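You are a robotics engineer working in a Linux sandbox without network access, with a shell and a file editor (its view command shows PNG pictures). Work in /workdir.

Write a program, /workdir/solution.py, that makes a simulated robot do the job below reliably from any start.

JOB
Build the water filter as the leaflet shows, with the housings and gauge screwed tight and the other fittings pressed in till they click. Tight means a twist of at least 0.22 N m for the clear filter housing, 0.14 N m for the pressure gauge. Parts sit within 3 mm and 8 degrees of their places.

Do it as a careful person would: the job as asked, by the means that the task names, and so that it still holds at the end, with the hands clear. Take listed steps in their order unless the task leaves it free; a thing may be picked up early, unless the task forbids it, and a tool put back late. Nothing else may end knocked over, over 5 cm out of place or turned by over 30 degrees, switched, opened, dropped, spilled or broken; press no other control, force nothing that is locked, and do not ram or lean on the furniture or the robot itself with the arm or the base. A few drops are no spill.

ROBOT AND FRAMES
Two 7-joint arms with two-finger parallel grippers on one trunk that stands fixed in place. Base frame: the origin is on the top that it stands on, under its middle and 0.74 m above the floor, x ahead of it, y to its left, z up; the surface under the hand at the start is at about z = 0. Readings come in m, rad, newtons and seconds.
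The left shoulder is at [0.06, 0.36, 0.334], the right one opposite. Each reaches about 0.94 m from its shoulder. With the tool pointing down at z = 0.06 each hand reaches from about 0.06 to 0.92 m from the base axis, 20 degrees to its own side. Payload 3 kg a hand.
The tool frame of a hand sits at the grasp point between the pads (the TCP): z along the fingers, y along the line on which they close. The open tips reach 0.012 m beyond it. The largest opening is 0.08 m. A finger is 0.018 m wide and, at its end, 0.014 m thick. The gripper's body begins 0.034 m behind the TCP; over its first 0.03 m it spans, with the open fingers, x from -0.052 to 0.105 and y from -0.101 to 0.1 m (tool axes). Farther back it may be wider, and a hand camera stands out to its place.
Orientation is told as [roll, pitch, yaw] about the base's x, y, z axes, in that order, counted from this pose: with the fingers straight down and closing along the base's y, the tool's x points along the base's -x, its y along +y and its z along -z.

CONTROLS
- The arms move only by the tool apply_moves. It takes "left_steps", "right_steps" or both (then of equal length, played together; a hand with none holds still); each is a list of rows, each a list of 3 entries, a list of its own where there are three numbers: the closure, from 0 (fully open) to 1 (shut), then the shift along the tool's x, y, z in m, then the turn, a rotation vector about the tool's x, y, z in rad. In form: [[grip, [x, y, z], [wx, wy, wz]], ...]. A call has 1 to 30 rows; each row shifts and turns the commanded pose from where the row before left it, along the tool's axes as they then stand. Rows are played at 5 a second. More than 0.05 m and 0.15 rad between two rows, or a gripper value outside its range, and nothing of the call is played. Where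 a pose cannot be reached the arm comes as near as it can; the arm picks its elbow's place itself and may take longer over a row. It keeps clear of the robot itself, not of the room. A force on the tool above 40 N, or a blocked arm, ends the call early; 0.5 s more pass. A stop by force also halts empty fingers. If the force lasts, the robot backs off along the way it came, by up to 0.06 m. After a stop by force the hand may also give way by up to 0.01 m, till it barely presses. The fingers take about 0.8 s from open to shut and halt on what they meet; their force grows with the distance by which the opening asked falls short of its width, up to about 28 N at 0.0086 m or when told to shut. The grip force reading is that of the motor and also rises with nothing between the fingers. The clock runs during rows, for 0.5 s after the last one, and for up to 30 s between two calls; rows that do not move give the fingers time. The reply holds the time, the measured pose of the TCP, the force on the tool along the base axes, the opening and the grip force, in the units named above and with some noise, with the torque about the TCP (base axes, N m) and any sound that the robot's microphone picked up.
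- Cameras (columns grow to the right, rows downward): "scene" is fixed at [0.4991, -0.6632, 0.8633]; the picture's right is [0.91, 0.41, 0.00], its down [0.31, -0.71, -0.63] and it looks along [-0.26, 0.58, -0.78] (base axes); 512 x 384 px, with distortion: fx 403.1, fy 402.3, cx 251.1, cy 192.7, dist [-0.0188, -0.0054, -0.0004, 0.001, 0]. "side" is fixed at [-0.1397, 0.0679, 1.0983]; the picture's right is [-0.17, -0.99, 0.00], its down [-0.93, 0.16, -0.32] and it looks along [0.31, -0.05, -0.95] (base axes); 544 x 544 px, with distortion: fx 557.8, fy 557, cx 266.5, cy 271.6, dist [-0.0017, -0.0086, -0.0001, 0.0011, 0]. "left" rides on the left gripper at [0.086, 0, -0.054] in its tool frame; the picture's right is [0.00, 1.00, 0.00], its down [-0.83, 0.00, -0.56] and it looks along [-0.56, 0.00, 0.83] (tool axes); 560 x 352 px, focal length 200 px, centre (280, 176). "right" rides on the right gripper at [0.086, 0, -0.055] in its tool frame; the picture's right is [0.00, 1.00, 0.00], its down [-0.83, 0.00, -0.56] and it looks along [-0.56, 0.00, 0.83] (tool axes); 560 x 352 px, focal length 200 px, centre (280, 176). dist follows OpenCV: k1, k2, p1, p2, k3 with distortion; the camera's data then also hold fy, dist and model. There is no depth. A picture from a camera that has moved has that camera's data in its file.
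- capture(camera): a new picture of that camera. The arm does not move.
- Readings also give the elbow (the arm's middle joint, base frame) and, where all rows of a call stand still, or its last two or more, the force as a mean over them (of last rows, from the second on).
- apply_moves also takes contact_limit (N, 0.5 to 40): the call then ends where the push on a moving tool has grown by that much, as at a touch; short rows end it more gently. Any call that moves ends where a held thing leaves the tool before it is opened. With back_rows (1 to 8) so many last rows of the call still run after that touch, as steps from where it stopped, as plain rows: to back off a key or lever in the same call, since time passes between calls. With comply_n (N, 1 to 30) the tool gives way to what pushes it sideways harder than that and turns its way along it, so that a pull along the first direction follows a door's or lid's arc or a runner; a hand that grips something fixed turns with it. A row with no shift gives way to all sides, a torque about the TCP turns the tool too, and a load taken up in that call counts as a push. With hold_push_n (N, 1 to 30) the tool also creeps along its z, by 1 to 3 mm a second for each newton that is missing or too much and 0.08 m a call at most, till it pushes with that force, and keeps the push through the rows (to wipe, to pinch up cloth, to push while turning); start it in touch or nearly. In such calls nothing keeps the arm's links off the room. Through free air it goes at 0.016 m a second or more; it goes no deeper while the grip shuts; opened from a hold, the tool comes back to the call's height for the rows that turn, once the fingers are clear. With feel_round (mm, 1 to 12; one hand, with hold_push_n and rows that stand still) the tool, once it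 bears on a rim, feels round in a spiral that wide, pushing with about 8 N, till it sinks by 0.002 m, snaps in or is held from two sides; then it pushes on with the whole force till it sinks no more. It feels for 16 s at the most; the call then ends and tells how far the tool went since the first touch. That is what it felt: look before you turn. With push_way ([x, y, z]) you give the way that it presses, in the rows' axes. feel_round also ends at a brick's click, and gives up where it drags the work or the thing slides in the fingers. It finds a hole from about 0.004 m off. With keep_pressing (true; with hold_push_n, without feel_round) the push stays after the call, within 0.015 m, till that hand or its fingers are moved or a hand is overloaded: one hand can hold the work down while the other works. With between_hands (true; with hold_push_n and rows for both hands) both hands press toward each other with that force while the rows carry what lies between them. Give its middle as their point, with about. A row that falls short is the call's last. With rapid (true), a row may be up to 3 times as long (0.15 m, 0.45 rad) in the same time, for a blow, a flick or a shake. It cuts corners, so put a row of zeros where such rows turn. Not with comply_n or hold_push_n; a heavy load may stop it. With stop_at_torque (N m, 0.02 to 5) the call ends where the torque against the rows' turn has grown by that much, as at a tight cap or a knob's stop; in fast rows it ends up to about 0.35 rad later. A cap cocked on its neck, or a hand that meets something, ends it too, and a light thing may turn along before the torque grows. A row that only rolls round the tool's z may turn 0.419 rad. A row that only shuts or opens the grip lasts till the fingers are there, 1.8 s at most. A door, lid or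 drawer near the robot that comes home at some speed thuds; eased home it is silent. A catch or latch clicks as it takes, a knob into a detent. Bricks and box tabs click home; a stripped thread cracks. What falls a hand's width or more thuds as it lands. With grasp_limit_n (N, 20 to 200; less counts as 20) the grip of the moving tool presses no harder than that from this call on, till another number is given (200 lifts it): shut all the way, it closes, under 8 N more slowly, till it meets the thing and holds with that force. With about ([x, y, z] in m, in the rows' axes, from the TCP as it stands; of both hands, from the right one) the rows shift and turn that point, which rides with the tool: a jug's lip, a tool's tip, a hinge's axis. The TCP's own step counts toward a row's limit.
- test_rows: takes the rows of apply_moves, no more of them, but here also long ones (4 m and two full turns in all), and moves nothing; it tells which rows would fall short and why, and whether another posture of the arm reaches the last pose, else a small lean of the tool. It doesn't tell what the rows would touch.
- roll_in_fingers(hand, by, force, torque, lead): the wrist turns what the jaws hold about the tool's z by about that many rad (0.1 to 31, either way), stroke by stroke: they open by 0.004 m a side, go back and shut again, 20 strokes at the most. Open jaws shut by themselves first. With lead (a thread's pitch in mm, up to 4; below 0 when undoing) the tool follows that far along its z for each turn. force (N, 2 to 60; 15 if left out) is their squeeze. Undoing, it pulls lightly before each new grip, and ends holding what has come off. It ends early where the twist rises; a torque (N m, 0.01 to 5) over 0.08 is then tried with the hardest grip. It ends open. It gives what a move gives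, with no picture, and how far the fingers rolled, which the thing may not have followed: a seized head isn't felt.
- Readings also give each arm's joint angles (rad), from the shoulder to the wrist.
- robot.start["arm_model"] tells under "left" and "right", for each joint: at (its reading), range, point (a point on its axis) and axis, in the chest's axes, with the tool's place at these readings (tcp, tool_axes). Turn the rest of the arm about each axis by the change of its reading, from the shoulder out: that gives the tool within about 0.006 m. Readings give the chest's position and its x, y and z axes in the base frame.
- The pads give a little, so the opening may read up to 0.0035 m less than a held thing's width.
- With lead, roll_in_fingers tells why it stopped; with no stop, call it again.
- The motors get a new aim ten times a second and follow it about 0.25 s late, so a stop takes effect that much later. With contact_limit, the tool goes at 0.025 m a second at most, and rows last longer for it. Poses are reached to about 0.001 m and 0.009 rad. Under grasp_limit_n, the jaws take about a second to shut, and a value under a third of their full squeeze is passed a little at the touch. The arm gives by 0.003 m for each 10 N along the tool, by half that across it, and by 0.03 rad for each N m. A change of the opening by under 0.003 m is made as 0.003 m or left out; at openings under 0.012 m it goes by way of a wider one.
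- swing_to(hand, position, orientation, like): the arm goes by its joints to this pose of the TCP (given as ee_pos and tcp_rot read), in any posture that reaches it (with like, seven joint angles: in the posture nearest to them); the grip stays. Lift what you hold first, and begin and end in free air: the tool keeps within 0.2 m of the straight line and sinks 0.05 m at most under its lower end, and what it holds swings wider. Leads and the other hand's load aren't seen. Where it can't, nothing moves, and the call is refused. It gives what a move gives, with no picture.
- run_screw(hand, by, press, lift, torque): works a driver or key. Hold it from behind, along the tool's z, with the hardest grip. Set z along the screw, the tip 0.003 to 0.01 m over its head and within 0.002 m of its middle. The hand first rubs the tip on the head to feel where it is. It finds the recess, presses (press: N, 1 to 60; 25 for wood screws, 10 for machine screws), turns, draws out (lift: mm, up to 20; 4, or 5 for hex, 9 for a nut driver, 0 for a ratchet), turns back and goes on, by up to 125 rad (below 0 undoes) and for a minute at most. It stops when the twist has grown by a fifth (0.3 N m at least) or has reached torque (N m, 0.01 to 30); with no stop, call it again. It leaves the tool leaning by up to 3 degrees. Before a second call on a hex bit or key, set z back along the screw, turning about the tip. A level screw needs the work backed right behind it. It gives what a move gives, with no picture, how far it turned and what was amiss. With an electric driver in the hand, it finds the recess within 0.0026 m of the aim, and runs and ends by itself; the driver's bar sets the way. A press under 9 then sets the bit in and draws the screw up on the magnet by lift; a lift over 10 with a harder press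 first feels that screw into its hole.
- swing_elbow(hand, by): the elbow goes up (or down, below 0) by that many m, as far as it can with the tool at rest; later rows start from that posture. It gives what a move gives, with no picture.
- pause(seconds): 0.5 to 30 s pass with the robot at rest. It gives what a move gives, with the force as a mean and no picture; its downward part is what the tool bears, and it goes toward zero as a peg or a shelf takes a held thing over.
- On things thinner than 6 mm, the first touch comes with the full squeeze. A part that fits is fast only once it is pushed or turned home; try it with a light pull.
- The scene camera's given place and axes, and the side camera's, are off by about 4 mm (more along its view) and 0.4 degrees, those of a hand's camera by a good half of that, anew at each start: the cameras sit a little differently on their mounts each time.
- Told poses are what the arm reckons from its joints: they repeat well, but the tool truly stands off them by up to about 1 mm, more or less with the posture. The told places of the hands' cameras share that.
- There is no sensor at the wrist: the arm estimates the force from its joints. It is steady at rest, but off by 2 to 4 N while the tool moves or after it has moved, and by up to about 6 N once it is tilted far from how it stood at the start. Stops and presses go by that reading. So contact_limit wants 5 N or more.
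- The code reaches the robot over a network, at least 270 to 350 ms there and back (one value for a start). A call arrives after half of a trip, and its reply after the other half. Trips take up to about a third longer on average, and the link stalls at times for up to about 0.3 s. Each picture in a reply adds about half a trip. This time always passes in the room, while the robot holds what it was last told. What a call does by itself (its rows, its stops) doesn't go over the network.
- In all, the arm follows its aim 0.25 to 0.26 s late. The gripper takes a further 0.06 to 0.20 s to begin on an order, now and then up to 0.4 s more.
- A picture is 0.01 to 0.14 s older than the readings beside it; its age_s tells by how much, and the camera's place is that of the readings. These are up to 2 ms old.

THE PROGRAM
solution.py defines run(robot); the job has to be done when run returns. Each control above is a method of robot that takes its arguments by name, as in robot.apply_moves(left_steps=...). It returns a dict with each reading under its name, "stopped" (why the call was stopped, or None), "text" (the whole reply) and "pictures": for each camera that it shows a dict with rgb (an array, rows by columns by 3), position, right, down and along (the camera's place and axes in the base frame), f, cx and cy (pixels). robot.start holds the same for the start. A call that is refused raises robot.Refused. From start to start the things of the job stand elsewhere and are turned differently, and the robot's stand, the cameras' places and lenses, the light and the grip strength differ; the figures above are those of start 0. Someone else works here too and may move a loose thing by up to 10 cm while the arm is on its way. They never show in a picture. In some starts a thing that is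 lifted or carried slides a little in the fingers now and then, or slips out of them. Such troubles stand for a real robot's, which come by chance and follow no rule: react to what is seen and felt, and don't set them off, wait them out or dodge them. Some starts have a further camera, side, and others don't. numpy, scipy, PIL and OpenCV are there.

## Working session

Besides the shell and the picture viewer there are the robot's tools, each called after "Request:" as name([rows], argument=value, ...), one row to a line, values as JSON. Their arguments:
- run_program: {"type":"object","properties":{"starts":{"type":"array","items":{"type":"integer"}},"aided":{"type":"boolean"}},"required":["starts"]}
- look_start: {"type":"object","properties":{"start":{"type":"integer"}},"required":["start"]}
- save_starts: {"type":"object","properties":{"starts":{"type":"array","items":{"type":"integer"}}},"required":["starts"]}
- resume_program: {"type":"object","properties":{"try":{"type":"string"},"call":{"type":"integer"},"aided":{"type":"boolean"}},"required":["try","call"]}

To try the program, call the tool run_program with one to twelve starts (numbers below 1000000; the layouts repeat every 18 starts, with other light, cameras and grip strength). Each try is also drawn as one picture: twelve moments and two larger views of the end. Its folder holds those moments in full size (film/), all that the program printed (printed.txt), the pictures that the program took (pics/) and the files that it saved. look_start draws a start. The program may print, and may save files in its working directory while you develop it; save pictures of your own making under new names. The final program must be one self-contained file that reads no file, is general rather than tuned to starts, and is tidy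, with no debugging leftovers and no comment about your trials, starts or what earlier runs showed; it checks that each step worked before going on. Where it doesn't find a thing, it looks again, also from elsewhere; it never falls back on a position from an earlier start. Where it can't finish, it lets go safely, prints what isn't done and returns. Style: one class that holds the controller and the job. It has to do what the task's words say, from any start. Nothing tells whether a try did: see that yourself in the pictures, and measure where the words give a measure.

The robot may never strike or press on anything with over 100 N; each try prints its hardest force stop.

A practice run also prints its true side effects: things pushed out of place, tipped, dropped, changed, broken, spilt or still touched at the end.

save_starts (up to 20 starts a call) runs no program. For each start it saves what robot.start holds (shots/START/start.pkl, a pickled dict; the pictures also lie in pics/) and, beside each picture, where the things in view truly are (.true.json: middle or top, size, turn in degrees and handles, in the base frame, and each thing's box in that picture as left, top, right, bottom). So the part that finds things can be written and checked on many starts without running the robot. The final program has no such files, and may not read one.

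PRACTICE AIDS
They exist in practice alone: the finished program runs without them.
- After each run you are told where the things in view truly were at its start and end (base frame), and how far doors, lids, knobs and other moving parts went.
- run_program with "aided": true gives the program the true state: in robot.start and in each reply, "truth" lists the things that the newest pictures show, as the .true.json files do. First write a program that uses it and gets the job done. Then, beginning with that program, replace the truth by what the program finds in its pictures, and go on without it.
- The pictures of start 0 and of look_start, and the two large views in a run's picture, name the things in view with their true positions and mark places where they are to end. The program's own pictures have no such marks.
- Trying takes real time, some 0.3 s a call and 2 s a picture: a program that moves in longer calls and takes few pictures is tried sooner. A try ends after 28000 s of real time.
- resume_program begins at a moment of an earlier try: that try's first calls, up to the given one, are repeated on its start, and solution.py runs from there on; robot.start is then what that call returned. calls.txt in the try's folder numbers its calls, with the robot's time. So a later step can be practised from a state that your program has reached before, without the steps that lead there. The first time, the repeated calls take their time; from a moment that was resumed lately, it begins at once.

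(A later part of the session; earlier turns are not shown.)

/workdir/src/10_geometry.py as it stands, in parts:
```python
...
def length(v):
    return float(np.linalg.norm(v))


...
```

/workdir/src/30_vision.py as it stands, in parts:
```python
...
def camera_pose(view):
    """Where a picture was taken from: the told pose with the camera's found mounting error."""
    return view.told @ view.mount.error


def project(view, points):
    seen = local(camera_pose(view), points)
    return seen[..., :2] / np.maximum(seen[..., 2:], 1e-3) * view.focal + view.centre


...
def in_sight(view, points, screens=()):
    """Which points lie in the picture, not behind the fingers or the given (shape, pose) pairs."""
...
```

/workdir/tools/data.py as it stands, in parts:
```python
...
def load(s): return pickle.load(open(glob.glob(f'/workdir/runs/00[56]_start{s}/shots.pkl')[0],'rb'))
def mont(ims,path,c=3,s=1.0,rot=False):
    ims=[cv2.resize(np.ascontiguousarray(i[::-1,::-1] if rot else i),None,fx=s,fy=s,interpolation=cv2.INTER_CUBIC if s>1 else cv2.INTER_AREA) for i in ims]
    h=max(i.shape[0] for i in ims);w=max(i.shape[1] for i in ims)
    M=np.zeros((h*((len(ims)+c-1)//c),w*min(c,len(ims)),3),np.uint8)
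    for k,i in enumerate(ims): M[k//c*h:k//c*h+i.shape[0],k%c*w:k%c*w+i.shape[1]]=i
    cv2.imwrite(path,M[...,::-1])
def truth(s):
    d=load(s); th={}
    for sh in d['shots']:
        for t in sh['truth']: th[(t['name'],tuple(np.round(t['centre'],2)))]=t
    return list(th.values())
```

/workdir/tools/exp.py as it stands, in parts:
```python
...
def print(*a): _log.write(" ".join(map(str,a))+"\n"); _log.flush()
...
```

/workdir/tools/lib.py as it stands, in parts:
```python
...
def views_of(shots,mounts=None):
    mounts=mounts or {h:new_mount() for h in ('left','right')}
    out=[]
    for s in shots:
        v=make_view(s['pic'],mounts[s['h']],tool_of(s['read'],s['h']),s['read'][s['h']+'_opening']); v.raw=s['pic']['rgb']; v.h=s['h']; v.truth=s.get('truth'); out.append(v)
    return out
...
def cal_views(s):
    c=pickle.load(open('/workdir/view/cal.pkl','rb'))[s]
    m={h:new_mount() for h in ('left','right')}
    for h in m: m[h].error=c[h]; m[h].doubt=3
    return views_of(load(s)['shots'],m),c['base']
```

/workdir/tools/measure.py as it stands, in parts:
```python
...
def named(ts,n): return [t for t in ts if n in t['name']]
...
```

```bash
cd /workdir && cat tools/lib.py tools/data.py tools/exp.py tools/show.py tools/m_parts.py
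```

```text
import glob as _g
for _f in sorted(_g.glob('/workdir/src/[1-5]*.py')): exec(compile(open(_f).read(),_f,'exec'))
from data import *
def tool_of(read,h): return frame(read[h+'_ee_pos'],Rotation.from_euler('xyz',read[h+'_tcp_rot']).as_matrix()@DOWN)
def new_mount(): return Record(error=np.eye(4),doubt=8,white=np.ones(3))
def views_of(shots,mounts=None):
    mounts=mounts or {h:new_mount() for h in ('left','right')}
    out=[]
    for s in shots:
        v=make_view(s['pic'],mounts[s['h']],tool_of(s['read'],s['h']),s['read'][s['h']+'_opening']); v.raw=s['pic']['rgb']; v.h=s['h']; v.truth=s.get('truth'); out.append(v)
    return out
def draw(view,items,scale=3,box=None,gain=None,col=(255,255,0)):
    P=[trace(view,sh,po)[1] for sh,po in items]
    if box is None:
        A=np.vstack(P)
        if not len(A): return np.zeros((8,8,3),np.uint8)
        box=[max(0,int(A[:,0].min()-8)),max(0,int(A[:,1].min()-8)),int(A[:,0].max()+9),int(A[:,1].max()+9)]
    im=view.raw[box[1]:box[3],box[0]:box[2]].astype(np.float32)
    if scale>50: scale=scale/max(im.shape[:2])
    im=np.clip(im*(gain or 240/np.percentile(im,99.5)),0,255).astype(np.uint8)
    im=cv2.resize(im,None,fx=scale,fy=scale,interpolation=cv2.INTER_CUBIC)
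    for p in np.vstack(P) if P else []:
        cv2.circle(im,tuple(np.round(((p-box[:2]+0.5)*scale-0.5)*16).astype(int).tolist()),10,col,-1,cv2.LINE_AA,4)
    return im
def cal_views(s):
    c=pickle.load(open('/workdir/view/cal.pkl','rb'))[s]
    m={h:new_mount() for h in ('left','right')}
    for h in m: m[h].error=c[h]; m[h].doubt=3
    return views_of(load(s)['shots'],m),c['base']
import pickle,glob,numpy as np,cv2
def load(s): return pickle.load(open(glob.glob(f'/workdir/runs/00[56]_start{s}/shots.pkl')[0],'rb'))
def mont(ims,path,c=3,s=1.0,rot=False):
    ims=[cv2.resize(np.ascontiguousarray(i[::-1,::-1] if rot else i),None,fx=s,fy=s,interpolation=cv2.INTER_CUBIC if s>1 else cv2.INTER_AREA) for i in ims]
    h=max(i.shape[0] for i in ims);w=max(i.shape[1] for i in ims)
    M=np.zeros((h*((len(ims)+c-1)//c),w*min(c,len(ims)),3),np.uint8)
    for k,i in enumerate(ims): M[k//c*h:k//c*h+i.shape[0],k%c*w:k%c*w+i.shape[1]]=i
    cv2.imwrite(path,M[...,::-1])
def truth(s):
    d=load(s); th={}
    for sh in d['shots']:
        for t in sh['truth']: th[(t['name'],tuple(np.round(t['centre'],2)))]=t
    return list(th.values())
import numpy as np, math, pickle, os, time
from scipy.spatial.transform import Rotation as Rot
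_log=open("log.txt","w")
def print(*a): _log.write(" ".join(map(str,a))+"\n"); _log.flush()
np.set_printoptions(suppress=True,linewidth=200)
R0=np.diag([-1.,1.,-1.]); D=math.radians
def rv(v): return Rot.from_rotvec(v).as_matrix()
def Rz(a): return rv([0,0,D(a)])
def Ry(a): return rv([0,D(a),0])
def Rx(a): return rv([D(a),0,0])
def cam(yaw,elev): return Rz(yaw)@Ry(elev-55.8)@R0
KNOWN=('time','left_','right_','chest','left joints allow','right joints allow')
class B:
    def __init__(s,robot):
        s.r=robot; s.last=robot.start; s.cmd={}; s.shots=[]; s.g={h:max(0,1-s.last[h+'_opening']/0.08) for h in ('left','right')}; s.t0=time.time()
        for h in ('left','right'): s.cmd[h]=s.pose(h)
    def pose(s,h):
        return np.array(s.last[h+'_ee_pos']), Rot.from_euler('xyz',s.last[h+'_tcp_rot']).as_matrix()@R0
    def rows(s,h,p,R,step=0.04,turn=0.14):
        p0,Ra=s.cmd[h]; p=np.array(p,float)
        w=Rot.from_matrix(Ra.T@R).as_rotvec()
        n=max(1,math.ceil(np.linalg.norm(p-p0)/step-1e-6),math.ceil(np.linalg.norm(w)/turn))
        return [[s.g[h],((Ra@rv(w*i/n)).T@(p-p0)/n).tolist(),(w/n).tolist()] for i in range(n)]
    def tell(s,h,tag):
        L=s.last; q,Q=s.pose(h); p,R=s.cmd[h]
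        extra=[l for l in L['text'].split('\n') if not l.startswith(KNOWN)]
        print(f"{L['time']:6.1f} {h[0]} {tag}",'pos',np.round(q*1000,1),'err',np.round((q-p)*1000,1),np.round(Rot.from_matrix(Q@R.T).as_rotvec(),3),'F',L[h+'_contact_force'],'M',L[h+'_moment'],'op',L[h+'_opening'],L[h+'_grip_force'],*extra)
    def go(s,h,p,R=None,step=0.049,turn=0.148,tag='',still=0,**k):
        R=s.cmd[h][1] if R is None else R
        rows=s.rows(h,p,R,step,turn)+[[s.g[h],[0,0,0],[0,0,0]]]*still
        for i in range(0,len(rows),30):
            s.last=s.r.apply_moves(**{h+'_steps':rows[i:i+30]},**k)
            if s.last['stopped']: break
        s.cmd[h]=(np.array(p,float),R); s.tell(h,tag)
        if s.last['stopped'] or 'out of reach' in s.last['text'] or 'hold_push_n' in k or 'comply_n' in k: s.cmd[h]=s.pose(h)
        return s.last
    def by(s,h,d,**k): return s.go(h,s.cmd[h][0]+np.array(d),**k)
    def grip(s,h,w,**k):
        s.g[h]=1-w/0.08; return s.by(h,[0,0,0],tag=f'grip{w}',**k)
    def call(s,name,h,**k):
        s.last=getattr(s.r,name)(hand=h,**k); s.tell(h,name+str(k)); s.cmd[h]=s.pose(h); s.g[h]=max(0,1-s.last[h+'_opening']/0.08) if name=='roll_in_fingers' else s.g[h]; return s.last
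    def campose(s,h,c,R): return np.array(c)-R@np.array([0.086,0,-0.054])
    def aim(s,h,target,dist,R):
        s.go(h,s.campose(h,np.array(target)-R@np.array([-0.5626,0,0.8268])*dist,R),R)
    def shot(s,h,tag='',show=()):
        r=s.r.capture(camera=h)
        s.shots.append(dict(tag=tag,h=h,pic=r['pictures'][h],truth=r.get('truth'),read={k:v for k,v in s.last.items() if k not in('pictures','truth')}))
        print('  shot',len(s.shots)-1,h,tag,[(t['name'].split()[-1],t['centre'],t['yaw'],t['tilt']) for t in r.get('truth') or [] if any(n in t['name'] for n in show)])
        pickle.dump(s.shots,open('shots.pkl','wb'))
        return r.get('truth')
    def home(s):
        for h,y in (('left',0.4),('right',-0.3)):
            p=s.cmd[h][0].copy(); p[2]=0.37
            s.go(h,p,R0); s.go(h,[0.38,y,0.34],R0)
BASE7=np.array([[-0.02551,0.99967,0,0.36123],[-0.99967,-0.02551,0,-0.08186],[0,0,1,0]])
def on(x,y,z,T=BASE7): return T@np.array([x/1000,y/1000,z/1000,1])
import sys,argparse
from data import *
a=argparse.ArgumentParser(); a.add_argument('run'); a.add_argument('ks',nargs='*',type=int); a.add_argument('-c',type=int,default=3); a.add_argument('-s',type=float,default=1); a.add_argument('-b',default=None); a.add_argument('-r',action='store_true')
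a=a.parse_args()
d=pickle.load(open(glob.glob(f'/workdir/runs/{a.run}*/shots.pkl')[0],'rb'))
def g(im):
    if a.b: b=list(map(int,a.b.split(','))); im=im[b[1]:b[3],b[0]:b[2]]
    im=im.astype(float); return (255*np.clip(im/np.percentile(im,99.5),0,1)**0.8).astype(np.uint8)
mont([g(d[k]['pic']['rgb']) for k in a.ks or range(len(d))],'/workdir/view/a.png',a.c,a.s,a.r)
from measure import *
import sys
CV={s:cal_views(s) for s in range(18)}
def close(run,s,ks):
    d=pickle.load(open(glob.glob(f'/workdir/runs/{run}/shots.pkl')[0],'rb'))
    m={'left':CV[s][0][0].mount,'right':CV[s][0][6].mount}
    return views_of([d[k] for k in ks],m)
extra={4:close('004_start4',4,(4,5,6,7,17,18)),7:close('007_start7',7,(0,3,9,13))}
FL=np.array([.001,.001,1e-5,1e-5,1e-5,1e-5]); ims=[]
def go(name,build,par,free,yaw=False,pick=(4,7),lim=0.36):
    obs=[];show=[]
    for s in range(18):
        for t in named(truth(s),name):
            if t['tilt']: continue
            b=Record(pose=tpose(t),doubt=FL+[0,0,0,0,0,.02*yaw])
            for v in CV[s][0]+extra.get(s,[]):
                d=length(camera_pose(v)[:3,3]-t['centre'])
                if d<lim and in_sight(v,np.array([t['centre']]))[0]: obs.append((v,b)); show.append((d,len(obs)-1))
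    print(name,len(obs),end=' '); measure(build,par,free,obs,[3,2,2,1.5,1.5,1,1,1],None)
    for d,k in sorted(show)[:3]: ims.append(draw(obs[k][0],[(build(par),obs[k][1].pose)],330))
R=lambda p:Record(**p)
go('ring',lambda p:make_shape([rod(0,p['h'],p['r'],bore=p['b'])]),dict(h=4,r=28,b=24.5),['h','r','b'])
for n in ('cream','black','green'): go(n,lambda p:make_shape([rod(0,p['h'],p['r'],bore=p['b'])]),dict(h=92,r=20,b=7),['h','r','b'])
go('housing',lambda p:make_shape([rod(0,p['h'],p['r']),rod(p['h'],p['t'],p['c'])]),dict(h=95,r=27.5,t=112,c=15.5),['h','r','t','c'])
go('stopper',lambda p:make_shape([rod(0,p['h'],p['s']),rod(p['h'],p['t'],p['r'])]),dict(h=10,s=4.5,t=26,r=8),['h','s','t','r'])
go('knob',lambda p:make_shape([rod(0,p['h'],p['r']),rod(p['h'],p['t'],p['c'],rims='E')]),dict(h=18,r=14.5,t=21,c=13),['h','r','t','c'])
go('gauge',lambda p:make_shape([rod(0,p['h'],4.5),rod(p['h'],p['t']-.3,p['r']),rod(p['t']-.3,p['t'],p['c'],rims='E')]),dict(h=18,r=20,t=34,c=18.5),['h','r','t','c'])
mont(ims,'/workdir/view/a.png',6)
ims=[]
for name,k in (('grey parts',3),('blue parts',9)):
  for z in (0.015,0.022) if k==3 else (0.022,0.029):
    acc=0
    for s in range(18):
        for t in named(truth(s),name):
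          for v in CV[s][0][k-1:k+3]:
            g=np.stack(list(np.meshgrid(np.arange(-150,150,.5)*MM,np.arange(150,-150,-.5)*MM))+[np.full((600,600),z)],-1)
            im=sample(v.rgb,project(v,carry(tpose(t),g))); acc=acc+np.minimum(im/(np.median(im[200:400,200:400])+5),2.5)
    ims.append(np.clip(acc/np.median(acc)*110,0,255).astype(np.uint8))
mont(ims,'/workdir/view/b.png',2)
```

```bash
cd /workdir && cat tools/measure.py tools/m_cal.py tools/m_pad.py tools/m_spout.py; head -c 5000 view/truths.txt
```

```text
from lib import *
import scipy.sparse as sp, scipy.sparse.linalg as spl
def measure(build,par,free,obs,spreads,priors,wobble=(0.0005,0.0007),psig=3.0,verbose=True,mount_sig=(0.003,0.005)):
    """obs: list of (view, body) ; body Record(pose,doubt[,shape])."""
    bodies=list({id(b):b for v,b in obs}.values()); views=list({id(v):v for v,b in obs}.values()); mounts=list({id(v.mount):v.mount for v in views}.values())
    idx={}; n=len(free)
    for o in bodies+views+mounts: idx[id(o)]=n; n+=6
    sig=np.concatenate([[psig]*len(free)]+[b.doubt for b in bodies]+[[wobble[0]]*3+[wobble[1]]*3]*len(views)+[[mount_sig[0]]*3+[mount_sig[1]]*3]*len(mounts))
    tot=np.zeros(n)
    for spread in spreads:
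        S=build(par); dS=[build({**par,k:par[k]+1e-4}) for k in free]
        H=np.diag(1/sig**2); g=-tot/sig**2; res=[]
        for v,b in obs:
            own=hasattr(b,'shape'); sh=b.shape if own else S
            cam=camera_pose(v); pose=b.pose; eye=local(pose,cam[:3,3])
            P0,Tn,ok=outline(sh,eye); ok&=in_sight(v,carry(pose,P0),getattr(b,'screens',()))
            if ok.sum()<3: continue
            P=carry(pose,P0[ok]); px=project(v,P); run=project(v,P+1e-4*Tn[ok]@pose[:3,:3].T)-px
            N=run[:,::-1]*(1,-1)/(np.linalg.norm(run,axis=1,keepdims=True)+1e-12)
            off,cl=find_edges(v,px,N,spread); rate=pixel_rates(v,P,N)
            Js=np.zeros((len(P),len(free)))
            if not own:
                for k,d in enumerate(dS):
                    Q=outline(d,eye)[0]
                    if len(Q)==len(P0): Js[:,k]=np.sum((Q-P0)[ok]@pose[:3,:3].T*rate,1)/1e-4
            Jc=-np.hstack([rate@cam[:3,:3],np.cross(P-cam[:3,3],rate)@cam[:3,:3]])
            J=np.hstack([Js,rate,np.cross(P-pose[:3,3],rate),Jc*(0 if getattr(b,'held',0) else 1),Jc])
            w=cl/(1+(off/(0.5*spread))**2)**2/(0.5+spread)**2
            I=np.concatenate([np.arange(len(free))]+[idx[id(o)]+np.arange(6) for o in (b,v,v.mount)])
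            H[np.ix_(I,I)]+=J.T@(J*w[:,None]); g[I]+=J.T@(w*off); res.append(np.abs(off[cl>0.5]))
        d=np.linalg.solve(H,g); tot+=d
        for k,name in enumerate(free): par[name]+=d[k]
        for b in bodies: i=idx[id(b)]; b.pose=frame(b.pose[:3,3]+d[i:i+3],turn(d[i+3:i+6])@b.pose[:3,:3])
        for v in views: i=idx[id(v)]; v.told=v.told@frame(d[i:i+3],turn(d[i+3:i+6])); v.wob=tot[i:i+6]
        for m in mounts: i=idx[id(m)]; m.error=m.error@frame(d[i:i+3],turn(d[i+3:i+6]))
    if verbose:
        C=np.sqrt(np.diag(np.linalg.inv(H)))
        print('median res',np.median(np.concatenate(res)).round(3),' '.join(f'{k}={par[k]:.2f}({C[i]:.2f})' for i,k in enumerate(free)))
def tpose(t): return frame([t['centre'][0],t['centre'][1],t['foot_top_z'][0]],turn(Z*t['yaw']*DEG))
def named(ts,n): return [t for t in ts if n in t['name']]
FLAT=np.array([.01,.01,1e-5,1e-5,1e-5,.05])
from measure import *
out={}
for s in range(18):
    d=load(s); W=views_of(d['shots']); b=Record(pose=tpose(named(truth(s),'filter base')[0]),doubt=np.array([.0004,.0004,1e-5,1e-5,1e-5,.01]))
    measure(lambda p:BASE,{},[],[(v,b) for v in W],[6,5,4,3,3,2,2,1.5,1,1,.7],None,verbose=False)
    out[s]=dict(base=b.pose,left=W[0].mount.error,right=W[6].mount.error)
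pickle.dump(out,open('/workdir/view/cal.pkl','wb'))
A=np.array([np.r_[o[h][:3,3]*1000,turn_vector(o[h])/DEG] for o in out.values() for h in ('left','right')])
print(A.mean(0).round(2),A.std(0).round(2),np.abs(A).max(0).round(2))
from measure import *
par=dict(x=8.7,zt=10,zb=-7.5,y1=8.2,y2=13,y3=24,z3=-26,x3=10.4,xf=-8.7,yi=15,zi=-24,xi=9,z2=-6)
def build(p):
    R=Record(**p); r=[]
    for s in (-1,1):
        for a,b in (((R.x,1.5,R.zt),(R.x,R.y2-1.5,R.zt)),((R.x,R.y1,R.zb+1.5),(R.x,R.y1,R.zt-2)),((R.x,R.y2,R.z2+1),(R.x,R.y2,R.zt-2)),((R.x,R.y2,R.z2),(R.x3,R.y3,R.z3)),((R.xf,1.5,R.zb),(R.xf,R.y1-1.5,R.zb)),((-6,R.yi-8,R.zb),(6,R.yi-8,R.zb))):
            r+=pipe([(a[0],s*(40+a[1]),a[2]),(b[0],s*(40+b[1]),b[2])],0,None)
    return make_shape(r,[],0.0015)
obs=[]
for s in range(18):
    W,_=cal_views(s)
    for k in (0,3,6,9):
        W[k].free[:]=1; obs.append((W[k],Record(pose=W[k].tool.copy(),doubt=np.full(6,1e-6),held=1)))
before=[v.mount.error.copy() for v,b in obs]
measure(build,par,['zt','y1','y2','y3','zb','yi','z2','xf'],obs,[3,3,2,2,1.5,1,1,1,.7],None,mount_sig=(0.003,1e-5))
D=np.array([(v.mount.error-b)[:3,3]*1000 for (v,_),b in zip(obs,before)]); print(D.mean(0),D.std(0)); print(D[::2].reshape(18,6).round(1))
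mont([draw(v,[(build(par),b.pose)],800) for v,b in obs[8:20]],'/workdir/view/a.png',2,rot=True)
from measure import *
par=dict(r=5.5,z1=125.5,Ra=29,drop=8,c0=22,c1=32,rc=9.5,end=180)
def build(p):
    R=Record(**p); A=np.linspace(0,R.end*DEG,9)
    pts=[(0,0,R.c1)]+[(R.Ra*(1-np.cos(a)),0,R.z1+R.Ra*np.sin(a)) for a in A]
    pts.append(np.array(pts[-1])+R.drop*np.array([np.sin(A[-1]),0,np.cos(A[-1])]))
    r=pipe(pts,R.r,None); r[-1].rims='E'
    return make_shape(r+[rod(R.c0,R.c1,R.rc)])
obs=[];B=[]
def init(t):
    Rm=turn(Z*t['yaw']*DEG)@turn(Y*t['tilt']*DEG)
    return Record(pose=frame(np.array(t['centre'])-Rm@[0.027,0,0.080],Rm),doubt=np.array([.001,.001,.0003,.02,.02,.05]))
for s in range(18):
    W,_=cal_views(s); b=init(named(truth(s),'spout')[0]); B.append(b)
    obs+=[(v,b) for v in W[8:]]
d=pickle.load(open('/workdir/runs/008_start79/shots.pkl','rb')); W=views_of(d); b=init(named(truth(7),'spout')[0]); obs+=[(v,b) for v in W[:3]]
measure(build,par,list(par),obs,[4,3,3,2,2,2,1.5,1.5,1,1,1],None)
for b in B[:8]: print(b.pose[:3,3].round(4),Rotation.from_matrix(b.pose[:3,:3]).as_euler('xyz',degrees=True).round(1))
mont([draw(v,[(build(par),b.pose)],400) for v,b in obs[-12:]],'/workdir/view/a.png',4)
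print(cal_views(1)[1].round(5))
START 0 [0.4678, 0.4718, 0.338] [0.5503, -0.0128, 0.3076] [-0.0001, -0.0, 0.334] [1.0, 0.0004, 0.0] [ 0.4991 -0.6632  0.8633] [-0.1397  0.0679  1.0983]
    black carbon filter      [0.386, -0.33, 0.054] [0.04, 0.04, 0.092] -176.0 0 [0.008, 0.1] {}
    blue flow knob           [0.204, -0.182, 0.015] [0.03, 0.03, 0.021] 157.0 90 [-0.006, 0.036] {}
    clear filter housing     [0.322, 0.189, 0.064] [0.056, 0.056, 0.112] -165.0 0 [0.008, 0.12] {}
    clear filter housing     [0.342, 0.373, 0.064] [0.056, 0.056, 0.112] -87.0 0 [0.008, 0.12] {}
    clear filter housing     [0.347, 0.288, 0.064] [0.056, 0.056, 0.112] -87.0 0 [0.008, 0.12] {}
    cream sediment filter    [0.305, -0.43, 0.054] [0.04, 0.04, 0.092] 100.0 0 [0.008, 0.1] {}
    filter base              [0.212, -0.034, 0.029] [0.29, 0.14, 0.058] -5.0 0 [0.0, 0.058] {}
    green mineral filter     [0.257, -0.269, 0.054] [0.04, 0.04, 0.092] 101.0 0 [0.008, 0.1] {}
    orange sealing ring      [0.178, 0.362, 0.017] [0.056, 0.056, 0.004] -87.0 0 [0.015, 0.019] {}
    orange sealing ring      [0.182, 0.278, 0.017] [0.056, 0.056, 0.004] -87.0 0 [0.015, 0.019] {}
    orange sealing ring      [0.187, 0.194, 0.017] [0.056, 0.056, 0.004] -87.0 0 [0.015, 0.019] {}
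    pressure gauge           [0.214, -0.356, 0.022] [0.04, 0.04, 0.034] -127.0 51 [-0.01, 0.054] {}
    red flush stopper        [0.233, 0.298, 0.021] [0.016, 0.016, 0.026] 48.0 0 [0.008, 0.034] {}
    steel filter spout       [0.368, -0.409, 0.089] [0.073, 0.019, 0.16] -90.0 5 [0.006, 0.171] {}
    water filter leaflet     [0.522, -0.062, 0.133] [0.42, 0.193, 0.265] -90.0 0 [0.0, 0.265] {}
    white inlet elbow        [0.284, 0.368, 0.016] [0.037, 0.018, 0.039] 63.0 90 [0.006, 0.027] {}
START 1 [0.3413, 0.5005, 0.2577] [0.5571, 0.056, 0.3513] [0.0001, 0.0, 0.334] [1.0, 0.0004, 0.0] [ 0.5317 -0.5095  0.8424] [-0.1371 -0.2856  0.9302]
    black carbon filter      [0.396, -0.26, 0.054] [0.04, 0.04, 0.092] 72.0 0 [0.008, 0.1] {}
    blue flow knob           [0.278, -0.064, 0.019] [0.03, 0.03, 0.021] 44.0 0 [0.008, 0.029] {}
    clear filter housing     [0.353, 0.226, 0.039] [0.056, 0.056, 0.112] 151.0 78 [-0.008, 0.087] {}
    clear filter housing     [0.44, 0.505, 0.064] [0.056, 0.056, 0.112] -94.0 0 [0.008, 0.12] {}
    clear filter housing     [0.443, 0.297, 0.064] [0.056, 0.056, 0.112] -121.0 0 [0.008, 0.12] {}
    cream sediment filter    [0.483, -0.013, 0.02] [0.04, 0.04, 0.092] -11.0 90 [-0.007, 0.047] {}
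    filter base              [0.325, 0.104, 0.029] [0.29, 0.14, 0.058] -4.0 0 [0.0, 0.058] {}
    green mineral filter     [0.253, -0.287, 0.054] [0.04, 0.04, 0.092] -46.0 0 [0.008, 0.1] {}
    grey parts board         [0.354, 0.425, 0.011] [0.25, 0.25, 0.022] -94.0 0 [0.0, 0.022] {}
    orange sealing ring      [0.263, 0.347, 0.017] [0.056, 0.056, 0.004] -94.0 0 [0.015, 0.019] {}
    orange sealing ring      [0.269, 0.431, 0.017] [0.056, 0.056, 0.004] -94.0 0 [0.015, 0.019] {}
    orange sealing ring      [0.275, 0.515, 0.017] [0.056, 0.056, 0.004] -94.0 0 [0.015, 0.019] {}
    pressure gauge           [0.263, -0.181, 0.025] [0.04, 0.04, 0.034] -85.0 0 [0.008, 0.042] {}
    red flush stopper        [0.367, 0.411, 0.021] [0.016, 0.016, 0.026] -142.0 0 [0.008, 0.034] {}
    steel filter spout       [0.456, -0.276, 0.089] [0.073, 0.019, 0.16] -96.0 4 [0.007, 0.171] {}
    white inlet elbow        [0.383, 0.534, 0.016] [0.037, 0.018, 0.039] 30.0 90 [0.006, 0.027] {}
START 2 [0.5072, 0.44, 0.3043] [0.599, -0.1015, 0.2947] [0.0001, -0.0, 0.3341] [1.0, 0.0, 0.0] [ 0.4869 -0.7503  0.6622] [0.0154 0.1526 1.1144]
    black carbon filter      [0.374, -0.394, 0.054] [0.04, 0.04, 0.092] -171.0 0 [0.008, 0.1] {}
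    blue flow knob           [0.271, -0.165, 0.019] [0.03, 0.03, 0.021] -92.0 0 [0.008, 0.029] {}
    clear filter housing     [0.362, 0.51, 0.028] [0.056, 0.056, 0.112] 91.0 90 [-0.001, 0.056] {}
    clear filter housing     [0.446, 0.514, 0.028] [0.056, 0.056, 0.112] 179.0 90 [-0.012, 0.068] {}
    clear filter housing     [0.464, 0.225, 0.064] [0.056, 0.056, 0.112] -13.0 0 [0.008, 0.12] {}
    cream sediment filter    [0.43, -0.192, 0.054] [0.04, 0.04, 0.092] -107.0 0 [0.008, 0.1] {}
    filter base              [0.338, 0.046, 0.029] [0.29, 0.14, 0.058] 11.0 0 [0.0, 0.058] {}
    green mineral filter     [0.338, -0.331, 0.054] [0.04, 0.04, 0.092] 43.0 0 [0.008, 0.1] {}
    orange sealing ring      [0.26, 0.237, 0.017] [0.056, 0.056, 0.004] -92.0 0 [0.015, 0.019] {}
    orange sealing ring      [0.263, 0.321, 0.017] [0.056, 0.056, 0.004] -92.0 0 [0.015, 0.019] {}
    orange sealing ring      [0.265, 0.405, 0.017] [0.056, 0.056, 0.004] -92.0 0 [0.015, 0.019] {}
    pressure gauge           [0.248, -0.292, 0.025] [0.04, 0.04, 0.034] -15.0 0 [0.008, 0.042] {}
    red flush stopper        [0.338, 0.233, 0.021] [0.016, 0.016, 0.026] -172.0 0 [0.008, 0.034] {}
    steel filter spout       [0.457, -0.361, 0.089] [0.073, 0.019, 0.16] -90.0 4 [0.007, 0.171] {}
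    water filter leaflet     [0.634, 0.06, 0.133] [0
```

View /workdir/start0/pics/000_side.png

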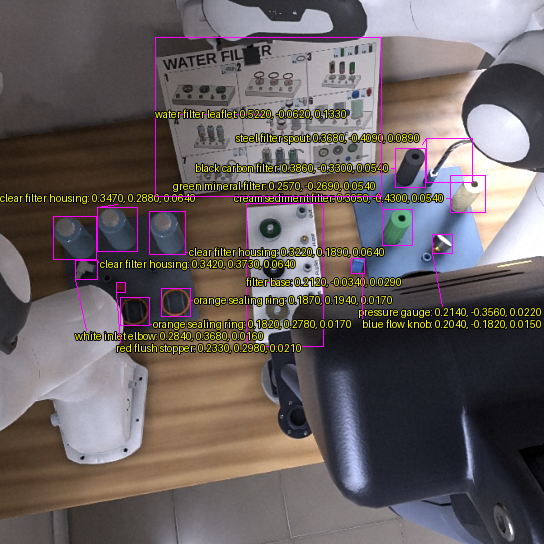

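```bash
cd /workdir/tools && cat > /tmp/a.py <<'E'
import sys; sys.path.insert(0,'/workdir/tools')
from data import *
s=int(sys.argv[1])
d=load(s)
mont([x['pic']['rgb'] for x in d['shots']],'/workdir/view/a.png',3,1.0,True)
E
python /tmp/a.py 1; python - <<'E'
import sys; sys.path.insert(0,'/workdir/tools')
from data import *
for s in range(18):
    T=truth(s)
    def f(n): return ' '.join(f"({t['centre'][0]*1000:.0f},{t['centre'][1]*1000:.0f},{t['centre'][2]*1000:.0f}|{t['tilt']})" for t in T if n in t['name'])
    b=[t for t in T if 'base' in t['name']][0]
    print(s,'B',b['centre'][:2],b['yaw'],'L',[t['centre'][:2] for t in T if 'leaflet' in t['name']][:1],'H',f('housing'),'C',f('cream'),f('black'),f('green'),'E',f('elbow'),'G',f('gauge'),'S',f('stopper'),'K',f('knob'),'Sp',f('spout'))
E
```

```text
0 B [0.212, -0.034] -5.0 L [[0.522, -0.062]] H (342,373,64|0) (347,288,64|0) (322,189,64|0) C (305,-430,54|0) (386,-330,54|0) (257,-269,54|0) E (284,368,16|90) G (214,-356,22|51) S (233,298,21|0) K (204,-182,15|90) Sp (368,-409,89|5)
1 B [0.325, 0.104] -4.0 L [[0.614, 0.182]] H (440,505,64|0) (353,226,39|78) (443,297,64|0) C (483,-13,20|90) (396,-260,54|0) (253,-287,54|0) E (383,534,16|90) G (263,-181,25|0) S (367,411,21|0) K (278,-64,19|0) Sp (456,-276,89|4)
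2 B [0.338, 0.046] 11.0 L [[0.634, 0.06]] H (446,514,28|90) (362,510,28|90) (464,225,64|0) C (430,-192,54|0) (374,-394,54|0) (338,-331,54|0) E (374,380,16|90) G (248,-292,25|0) S (338,233,21|0) K (271,-165,19|0) Sp (457,-361,89|4)
3 B [0.286, 0.071] -81.0 L [[0.636, 0.064]] H (547,512,28|90) (445,375,64|0) (388,99,28|91) C (452,-175,54|0) (362,-286,54|0) (331,-357,54|0) E (362,488,16|90) G (255,-213,25|0) S (385,357,21|0) K (256,-133,19|0) Sp (457,-311,89|4)
4 B [0.274, 0.03] -2.0 L [[0.582, 0.004]] H (451,508,28|90) (395,325,64|0) (429,230,64|0) C (265,-383,54|0) (302,-297,54|0) (411,-242,54|0) E (333,450,16|90) G (210,-271,25|0) S (327,327,21|0) K (183,-170,16|26) Sp (407,-361,89|4)
5 B [0.285, -0.001] 14.0 L [[0.644, -0.01]] H (464,366,64|0) (567,282,28|90) (527,114,28|90) C (326,-467,20|90) (414,-204,54|0) (403,-291,54|0) E (354,219,16|90) G (230,-220,17|0) S (394,334,21|0) K (279,-148,16|24) Sp (452,-364,89|4)
6 B [0.244, 0.075] -6.0 L [[0.587, 0.106]] H (513,519,28|90) (316,275,64|0) (416,152,28|91) C (502,-174,20|90) (277,-339,54|0) (352,-240,54|0) E (376,458,16|90) G (210,-207,25|0) S (313,376,21|0) K (182,-78,11|0) Sp (407,-311,89|4)
7 B [0.361, -0.082] -91.0 L [[0.624, -0.073]] H (430,309,64|0) (452,208,64|0) (359,339,64|0) C (295,-476,54|0) (344,-406,54|0) (431,-340,54|0) E (357,122,16|90) G (252,-392,27|0) S (355,155,21|0) K (258,-314,19|0) Sp (418,-480,89|4)
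8 B [0.335, 0.011] 166.0 L [[0.634, -0.039]] H (450,515,28|91) (482,317,64|0) (493,132,28|91) C (468,-193,54|0) (388,-227,54|0) (335,-371,54|0) E (391,187,12|68) G (268,-259,27|0) S (380,249,21|0) K (247,-191,19|0) Sp (418,-374,89|4)
9 B [0.249, -0.003] -180.0 L [[0.584, -0.059]] H (379,343,64|0) (309,158,64|0) (410,172,64|0) C (475,-221,47|43) (313,-240,54|0) (311,-297,54|0) E (324,368,16|90) G (213,-329,25|0) S (294,225,24|0) K (180,-256,15|22) Sp (407,-411,89|4)
10 B [0.288, -0.079] -154.0 L [[0.578, 0.017]] H (305,415,28|90) (414,241,64|0) (326,98,64|0) C (266,-439,54|0) (406,-382,54|0) (364,-286,54|0) E (395,154,16|90) G (238,-346,25|0) S (305,209,21|0) K (188,-299,15|23) Sp (381,-481,89|4)
11 B [0.343, -0.057] 159.0 L [[0.629, -0.033]] H (428,379,64|0) (469,271,64|0) (442,148,64|0) C (299,-441,54|0) (345,-275,54|0) (440,-238,54|0) E (353,171,16|90) G (247,-329,27|0) S (333,234,21|0) K (255,-252,19|0) Sp (411,-423,89|4)
12 B [0.322, -0.004] -176.0 L [[0.619, -0.055]] H (542,419,28|91) (471,273,64|0) (459,152,64|2) C (445,-235,54|0) (380,-446,54|0) (299,-528,20|90) E (379,343,16|90) G (250,-335,25|0) S (345,179,16|90) K (238,-229,19|0) Sp (443,-427,89|4)
13 B [0.32, 0.118] 160.0 L [[0.619, 0.156]] H (445,511,64|0) (407,433,64|0) (360,319,64|0) C (391,-261,54|0) (415,-163,54|0) (485,-182,54|0) E (391,527,16|90) G (273,-178,25|0) S (360,373,24|0) K (253,-112,17|31) Sp (483,-274,89|4)
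14 B [0.324, -0.014] -159.0 L [[0.638, -0.036]] H (450,469,28|90) (370,156,64|0) (472,182,64|0) C (263,-447,54|0) (480,-317,54|0) (396,-315,54|0) E (496,289,12|97) G (248,-309,25|0) S (400,293,21|0) K (227,-215,15|23) Sp (453,-407,89|4)
15 B [0.306, -0.054] 9.0 L [[0.59, -0.069]] H (476,446,28|90) (508,310,28|90) (422,185,64|0) C (341,-397,54|0) (394,-250,54|0) (434,-323,54|0) E (379,330,16|90) G (217,-313,25|0) S (319,188,21|0) K (227,-191,11|0) Sp (403,-425,89|4)
16 B [0.382, 0.109] 93.0 L [[0.635, 0.072]] H (467,503,64|0) (444,418,64|0) (446,332,64|0) C (321,-251,54|0) (429,-165,54|0) (402,-247,54|0) E (356,518,16|90) G (259,-116,17|0) S (394,343,21|0) K (271,-186,19|0) Sp (481,-289,89|4)
17 B [0.328, 0.042] -28.0 L [[0.617, 0.132]] H (428,495,64|0) (544,409,28|90) (403,181,28|91) C (444,-202,54|0) (361,-247,54|0) (274,-323,54|0) E (346,517,13|90) G (270,-197,25|0) S (349,392,21|0) K (273,-129,19|0) Sp (460,-315,89|4)
```

View /workdir/view/a.png

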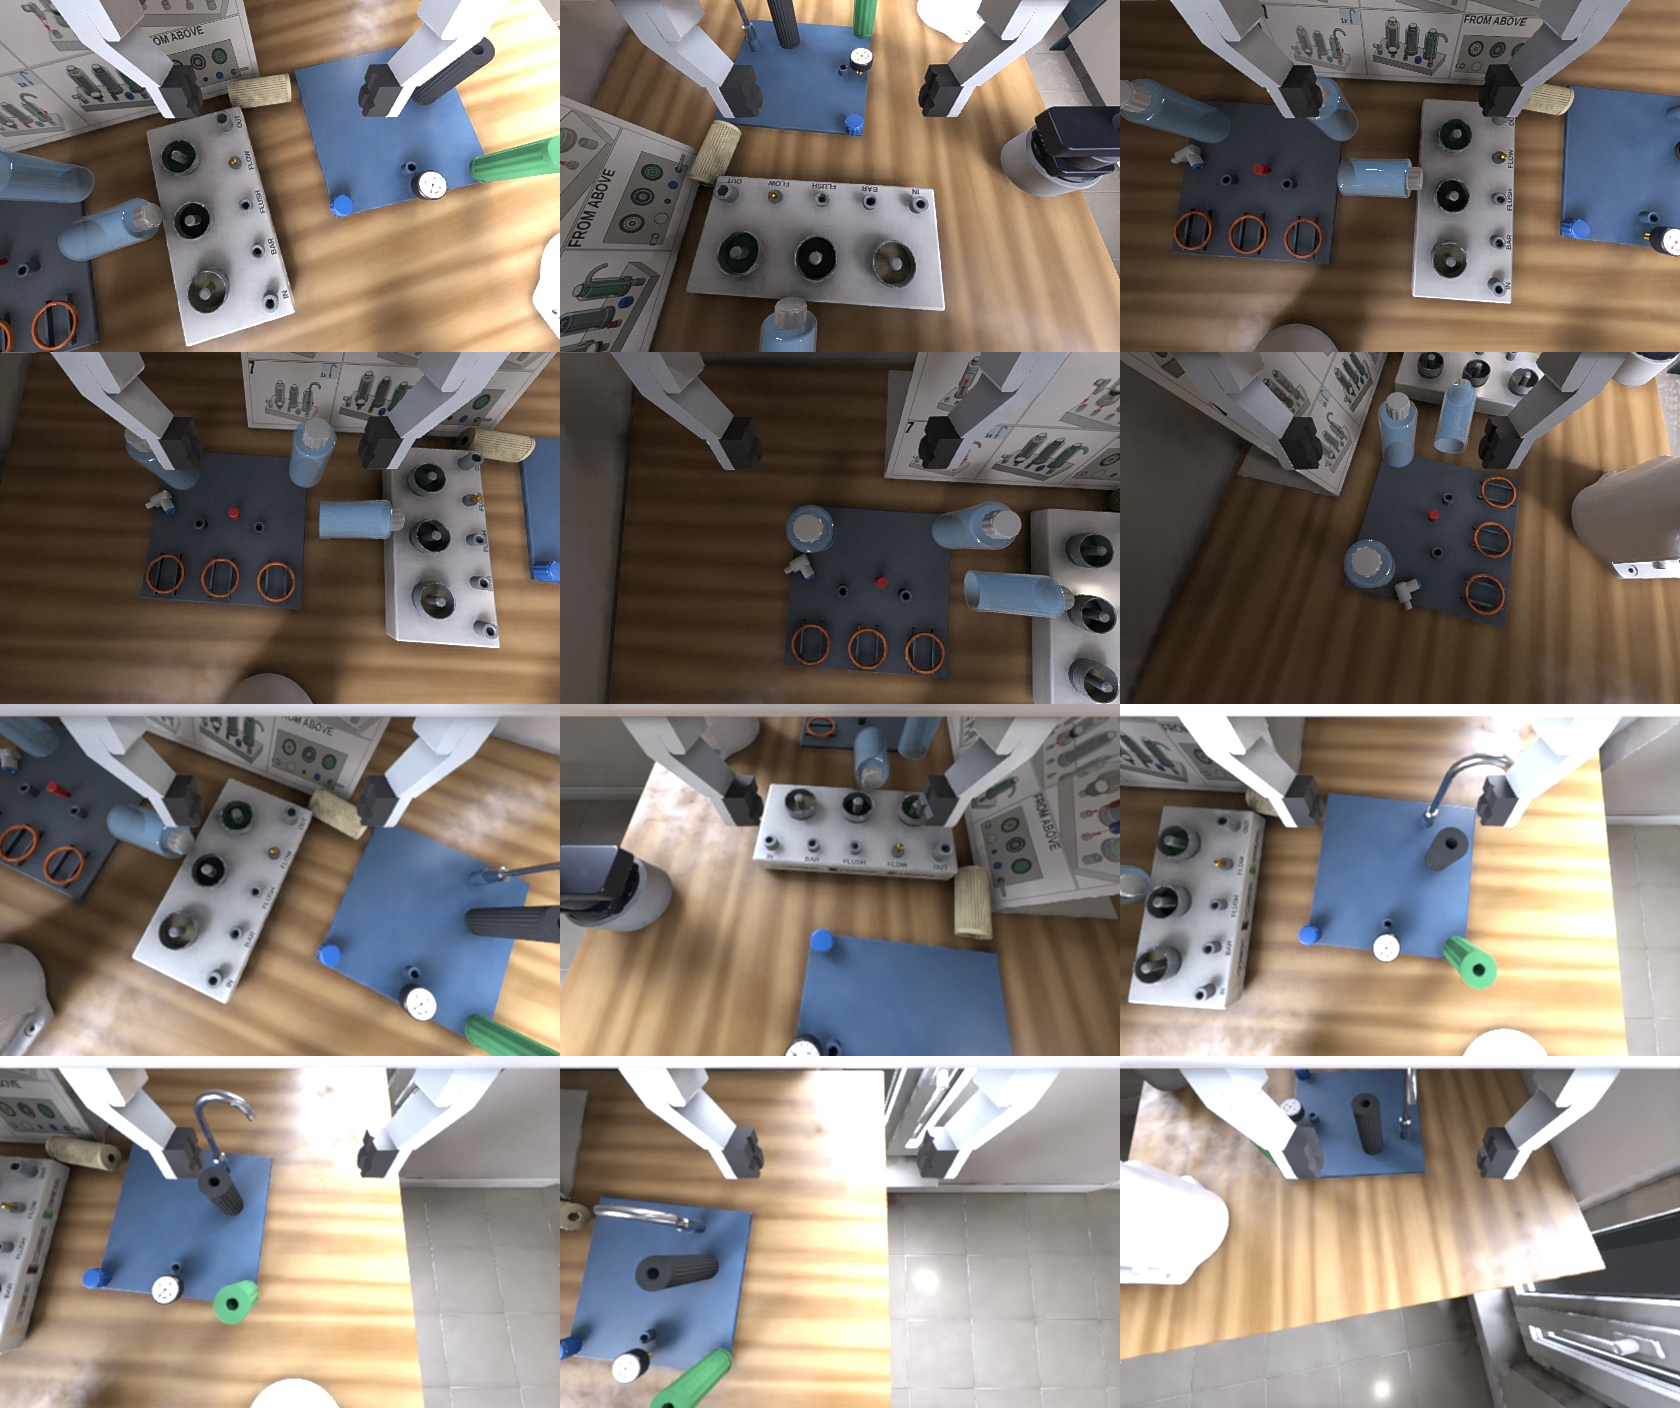

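```bash
cd /workdir/tools && cat > /tmp/b.py <<'E'
import sys; sys.path.insert(0,'/workdir/tools')
from measure import *
def crop(v,c,r,size=260):
    p=project(v,np.array(c)); d=length(camera_pose(v)[:3,3]-c); k=r*200/d
    M=np.array([[2*k/size,0,p[0]-k],[0,2*k/size,p[1]-k]])
    im=cv2.warpAffine(v.raw,M,(size,size),flags=cv2.INTER_CUBIC|cv2.WARP_INVERSE_MAP).astype(float)
    return np.clip(im*240/np.percentile(im,99.5),0,255).astype(np.uint8)
ims=[]
d=pickle.load(open('/workdir/runs/004_start4/shots.pkl','rb'))
W,_=cal_views(4)
v=views_of([d[6]],{'left':W[0].mount})[0]
ims.append(crop(v,named(truth(4),'elbow')[0]['centre'],0.035))
for s in range(18):
    W,_=cal_views(s); t=named(truth(s),'elbow')[0]
    V=sorted([v for v in W if in_sight(v,np.array([t['centre']]))[0]],key=lambda v:length(camera_pose(v)[:3,3]-t['centre']))
    ims.append(crop(V[0],t['centre'],0.035))
    if s in (8,14,17): ims.append(crop(V[1],t['centre'],0.035))
mont(ims,'/workdir/view/a.png',6)
print(named(truth(4),'elbow')[0])
E
OMP_NUM_THREADS=1 python /tmp/b.py
```

```text
{'name': 'white inlet elbow', 'centre': [0.333, 0.45, 0.016], 'size': [0.037, 0.018, 0.039], 'yaw': -87.0, 'tilt': 90, 'foot_top_z': [0.004, 0.027]}
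```

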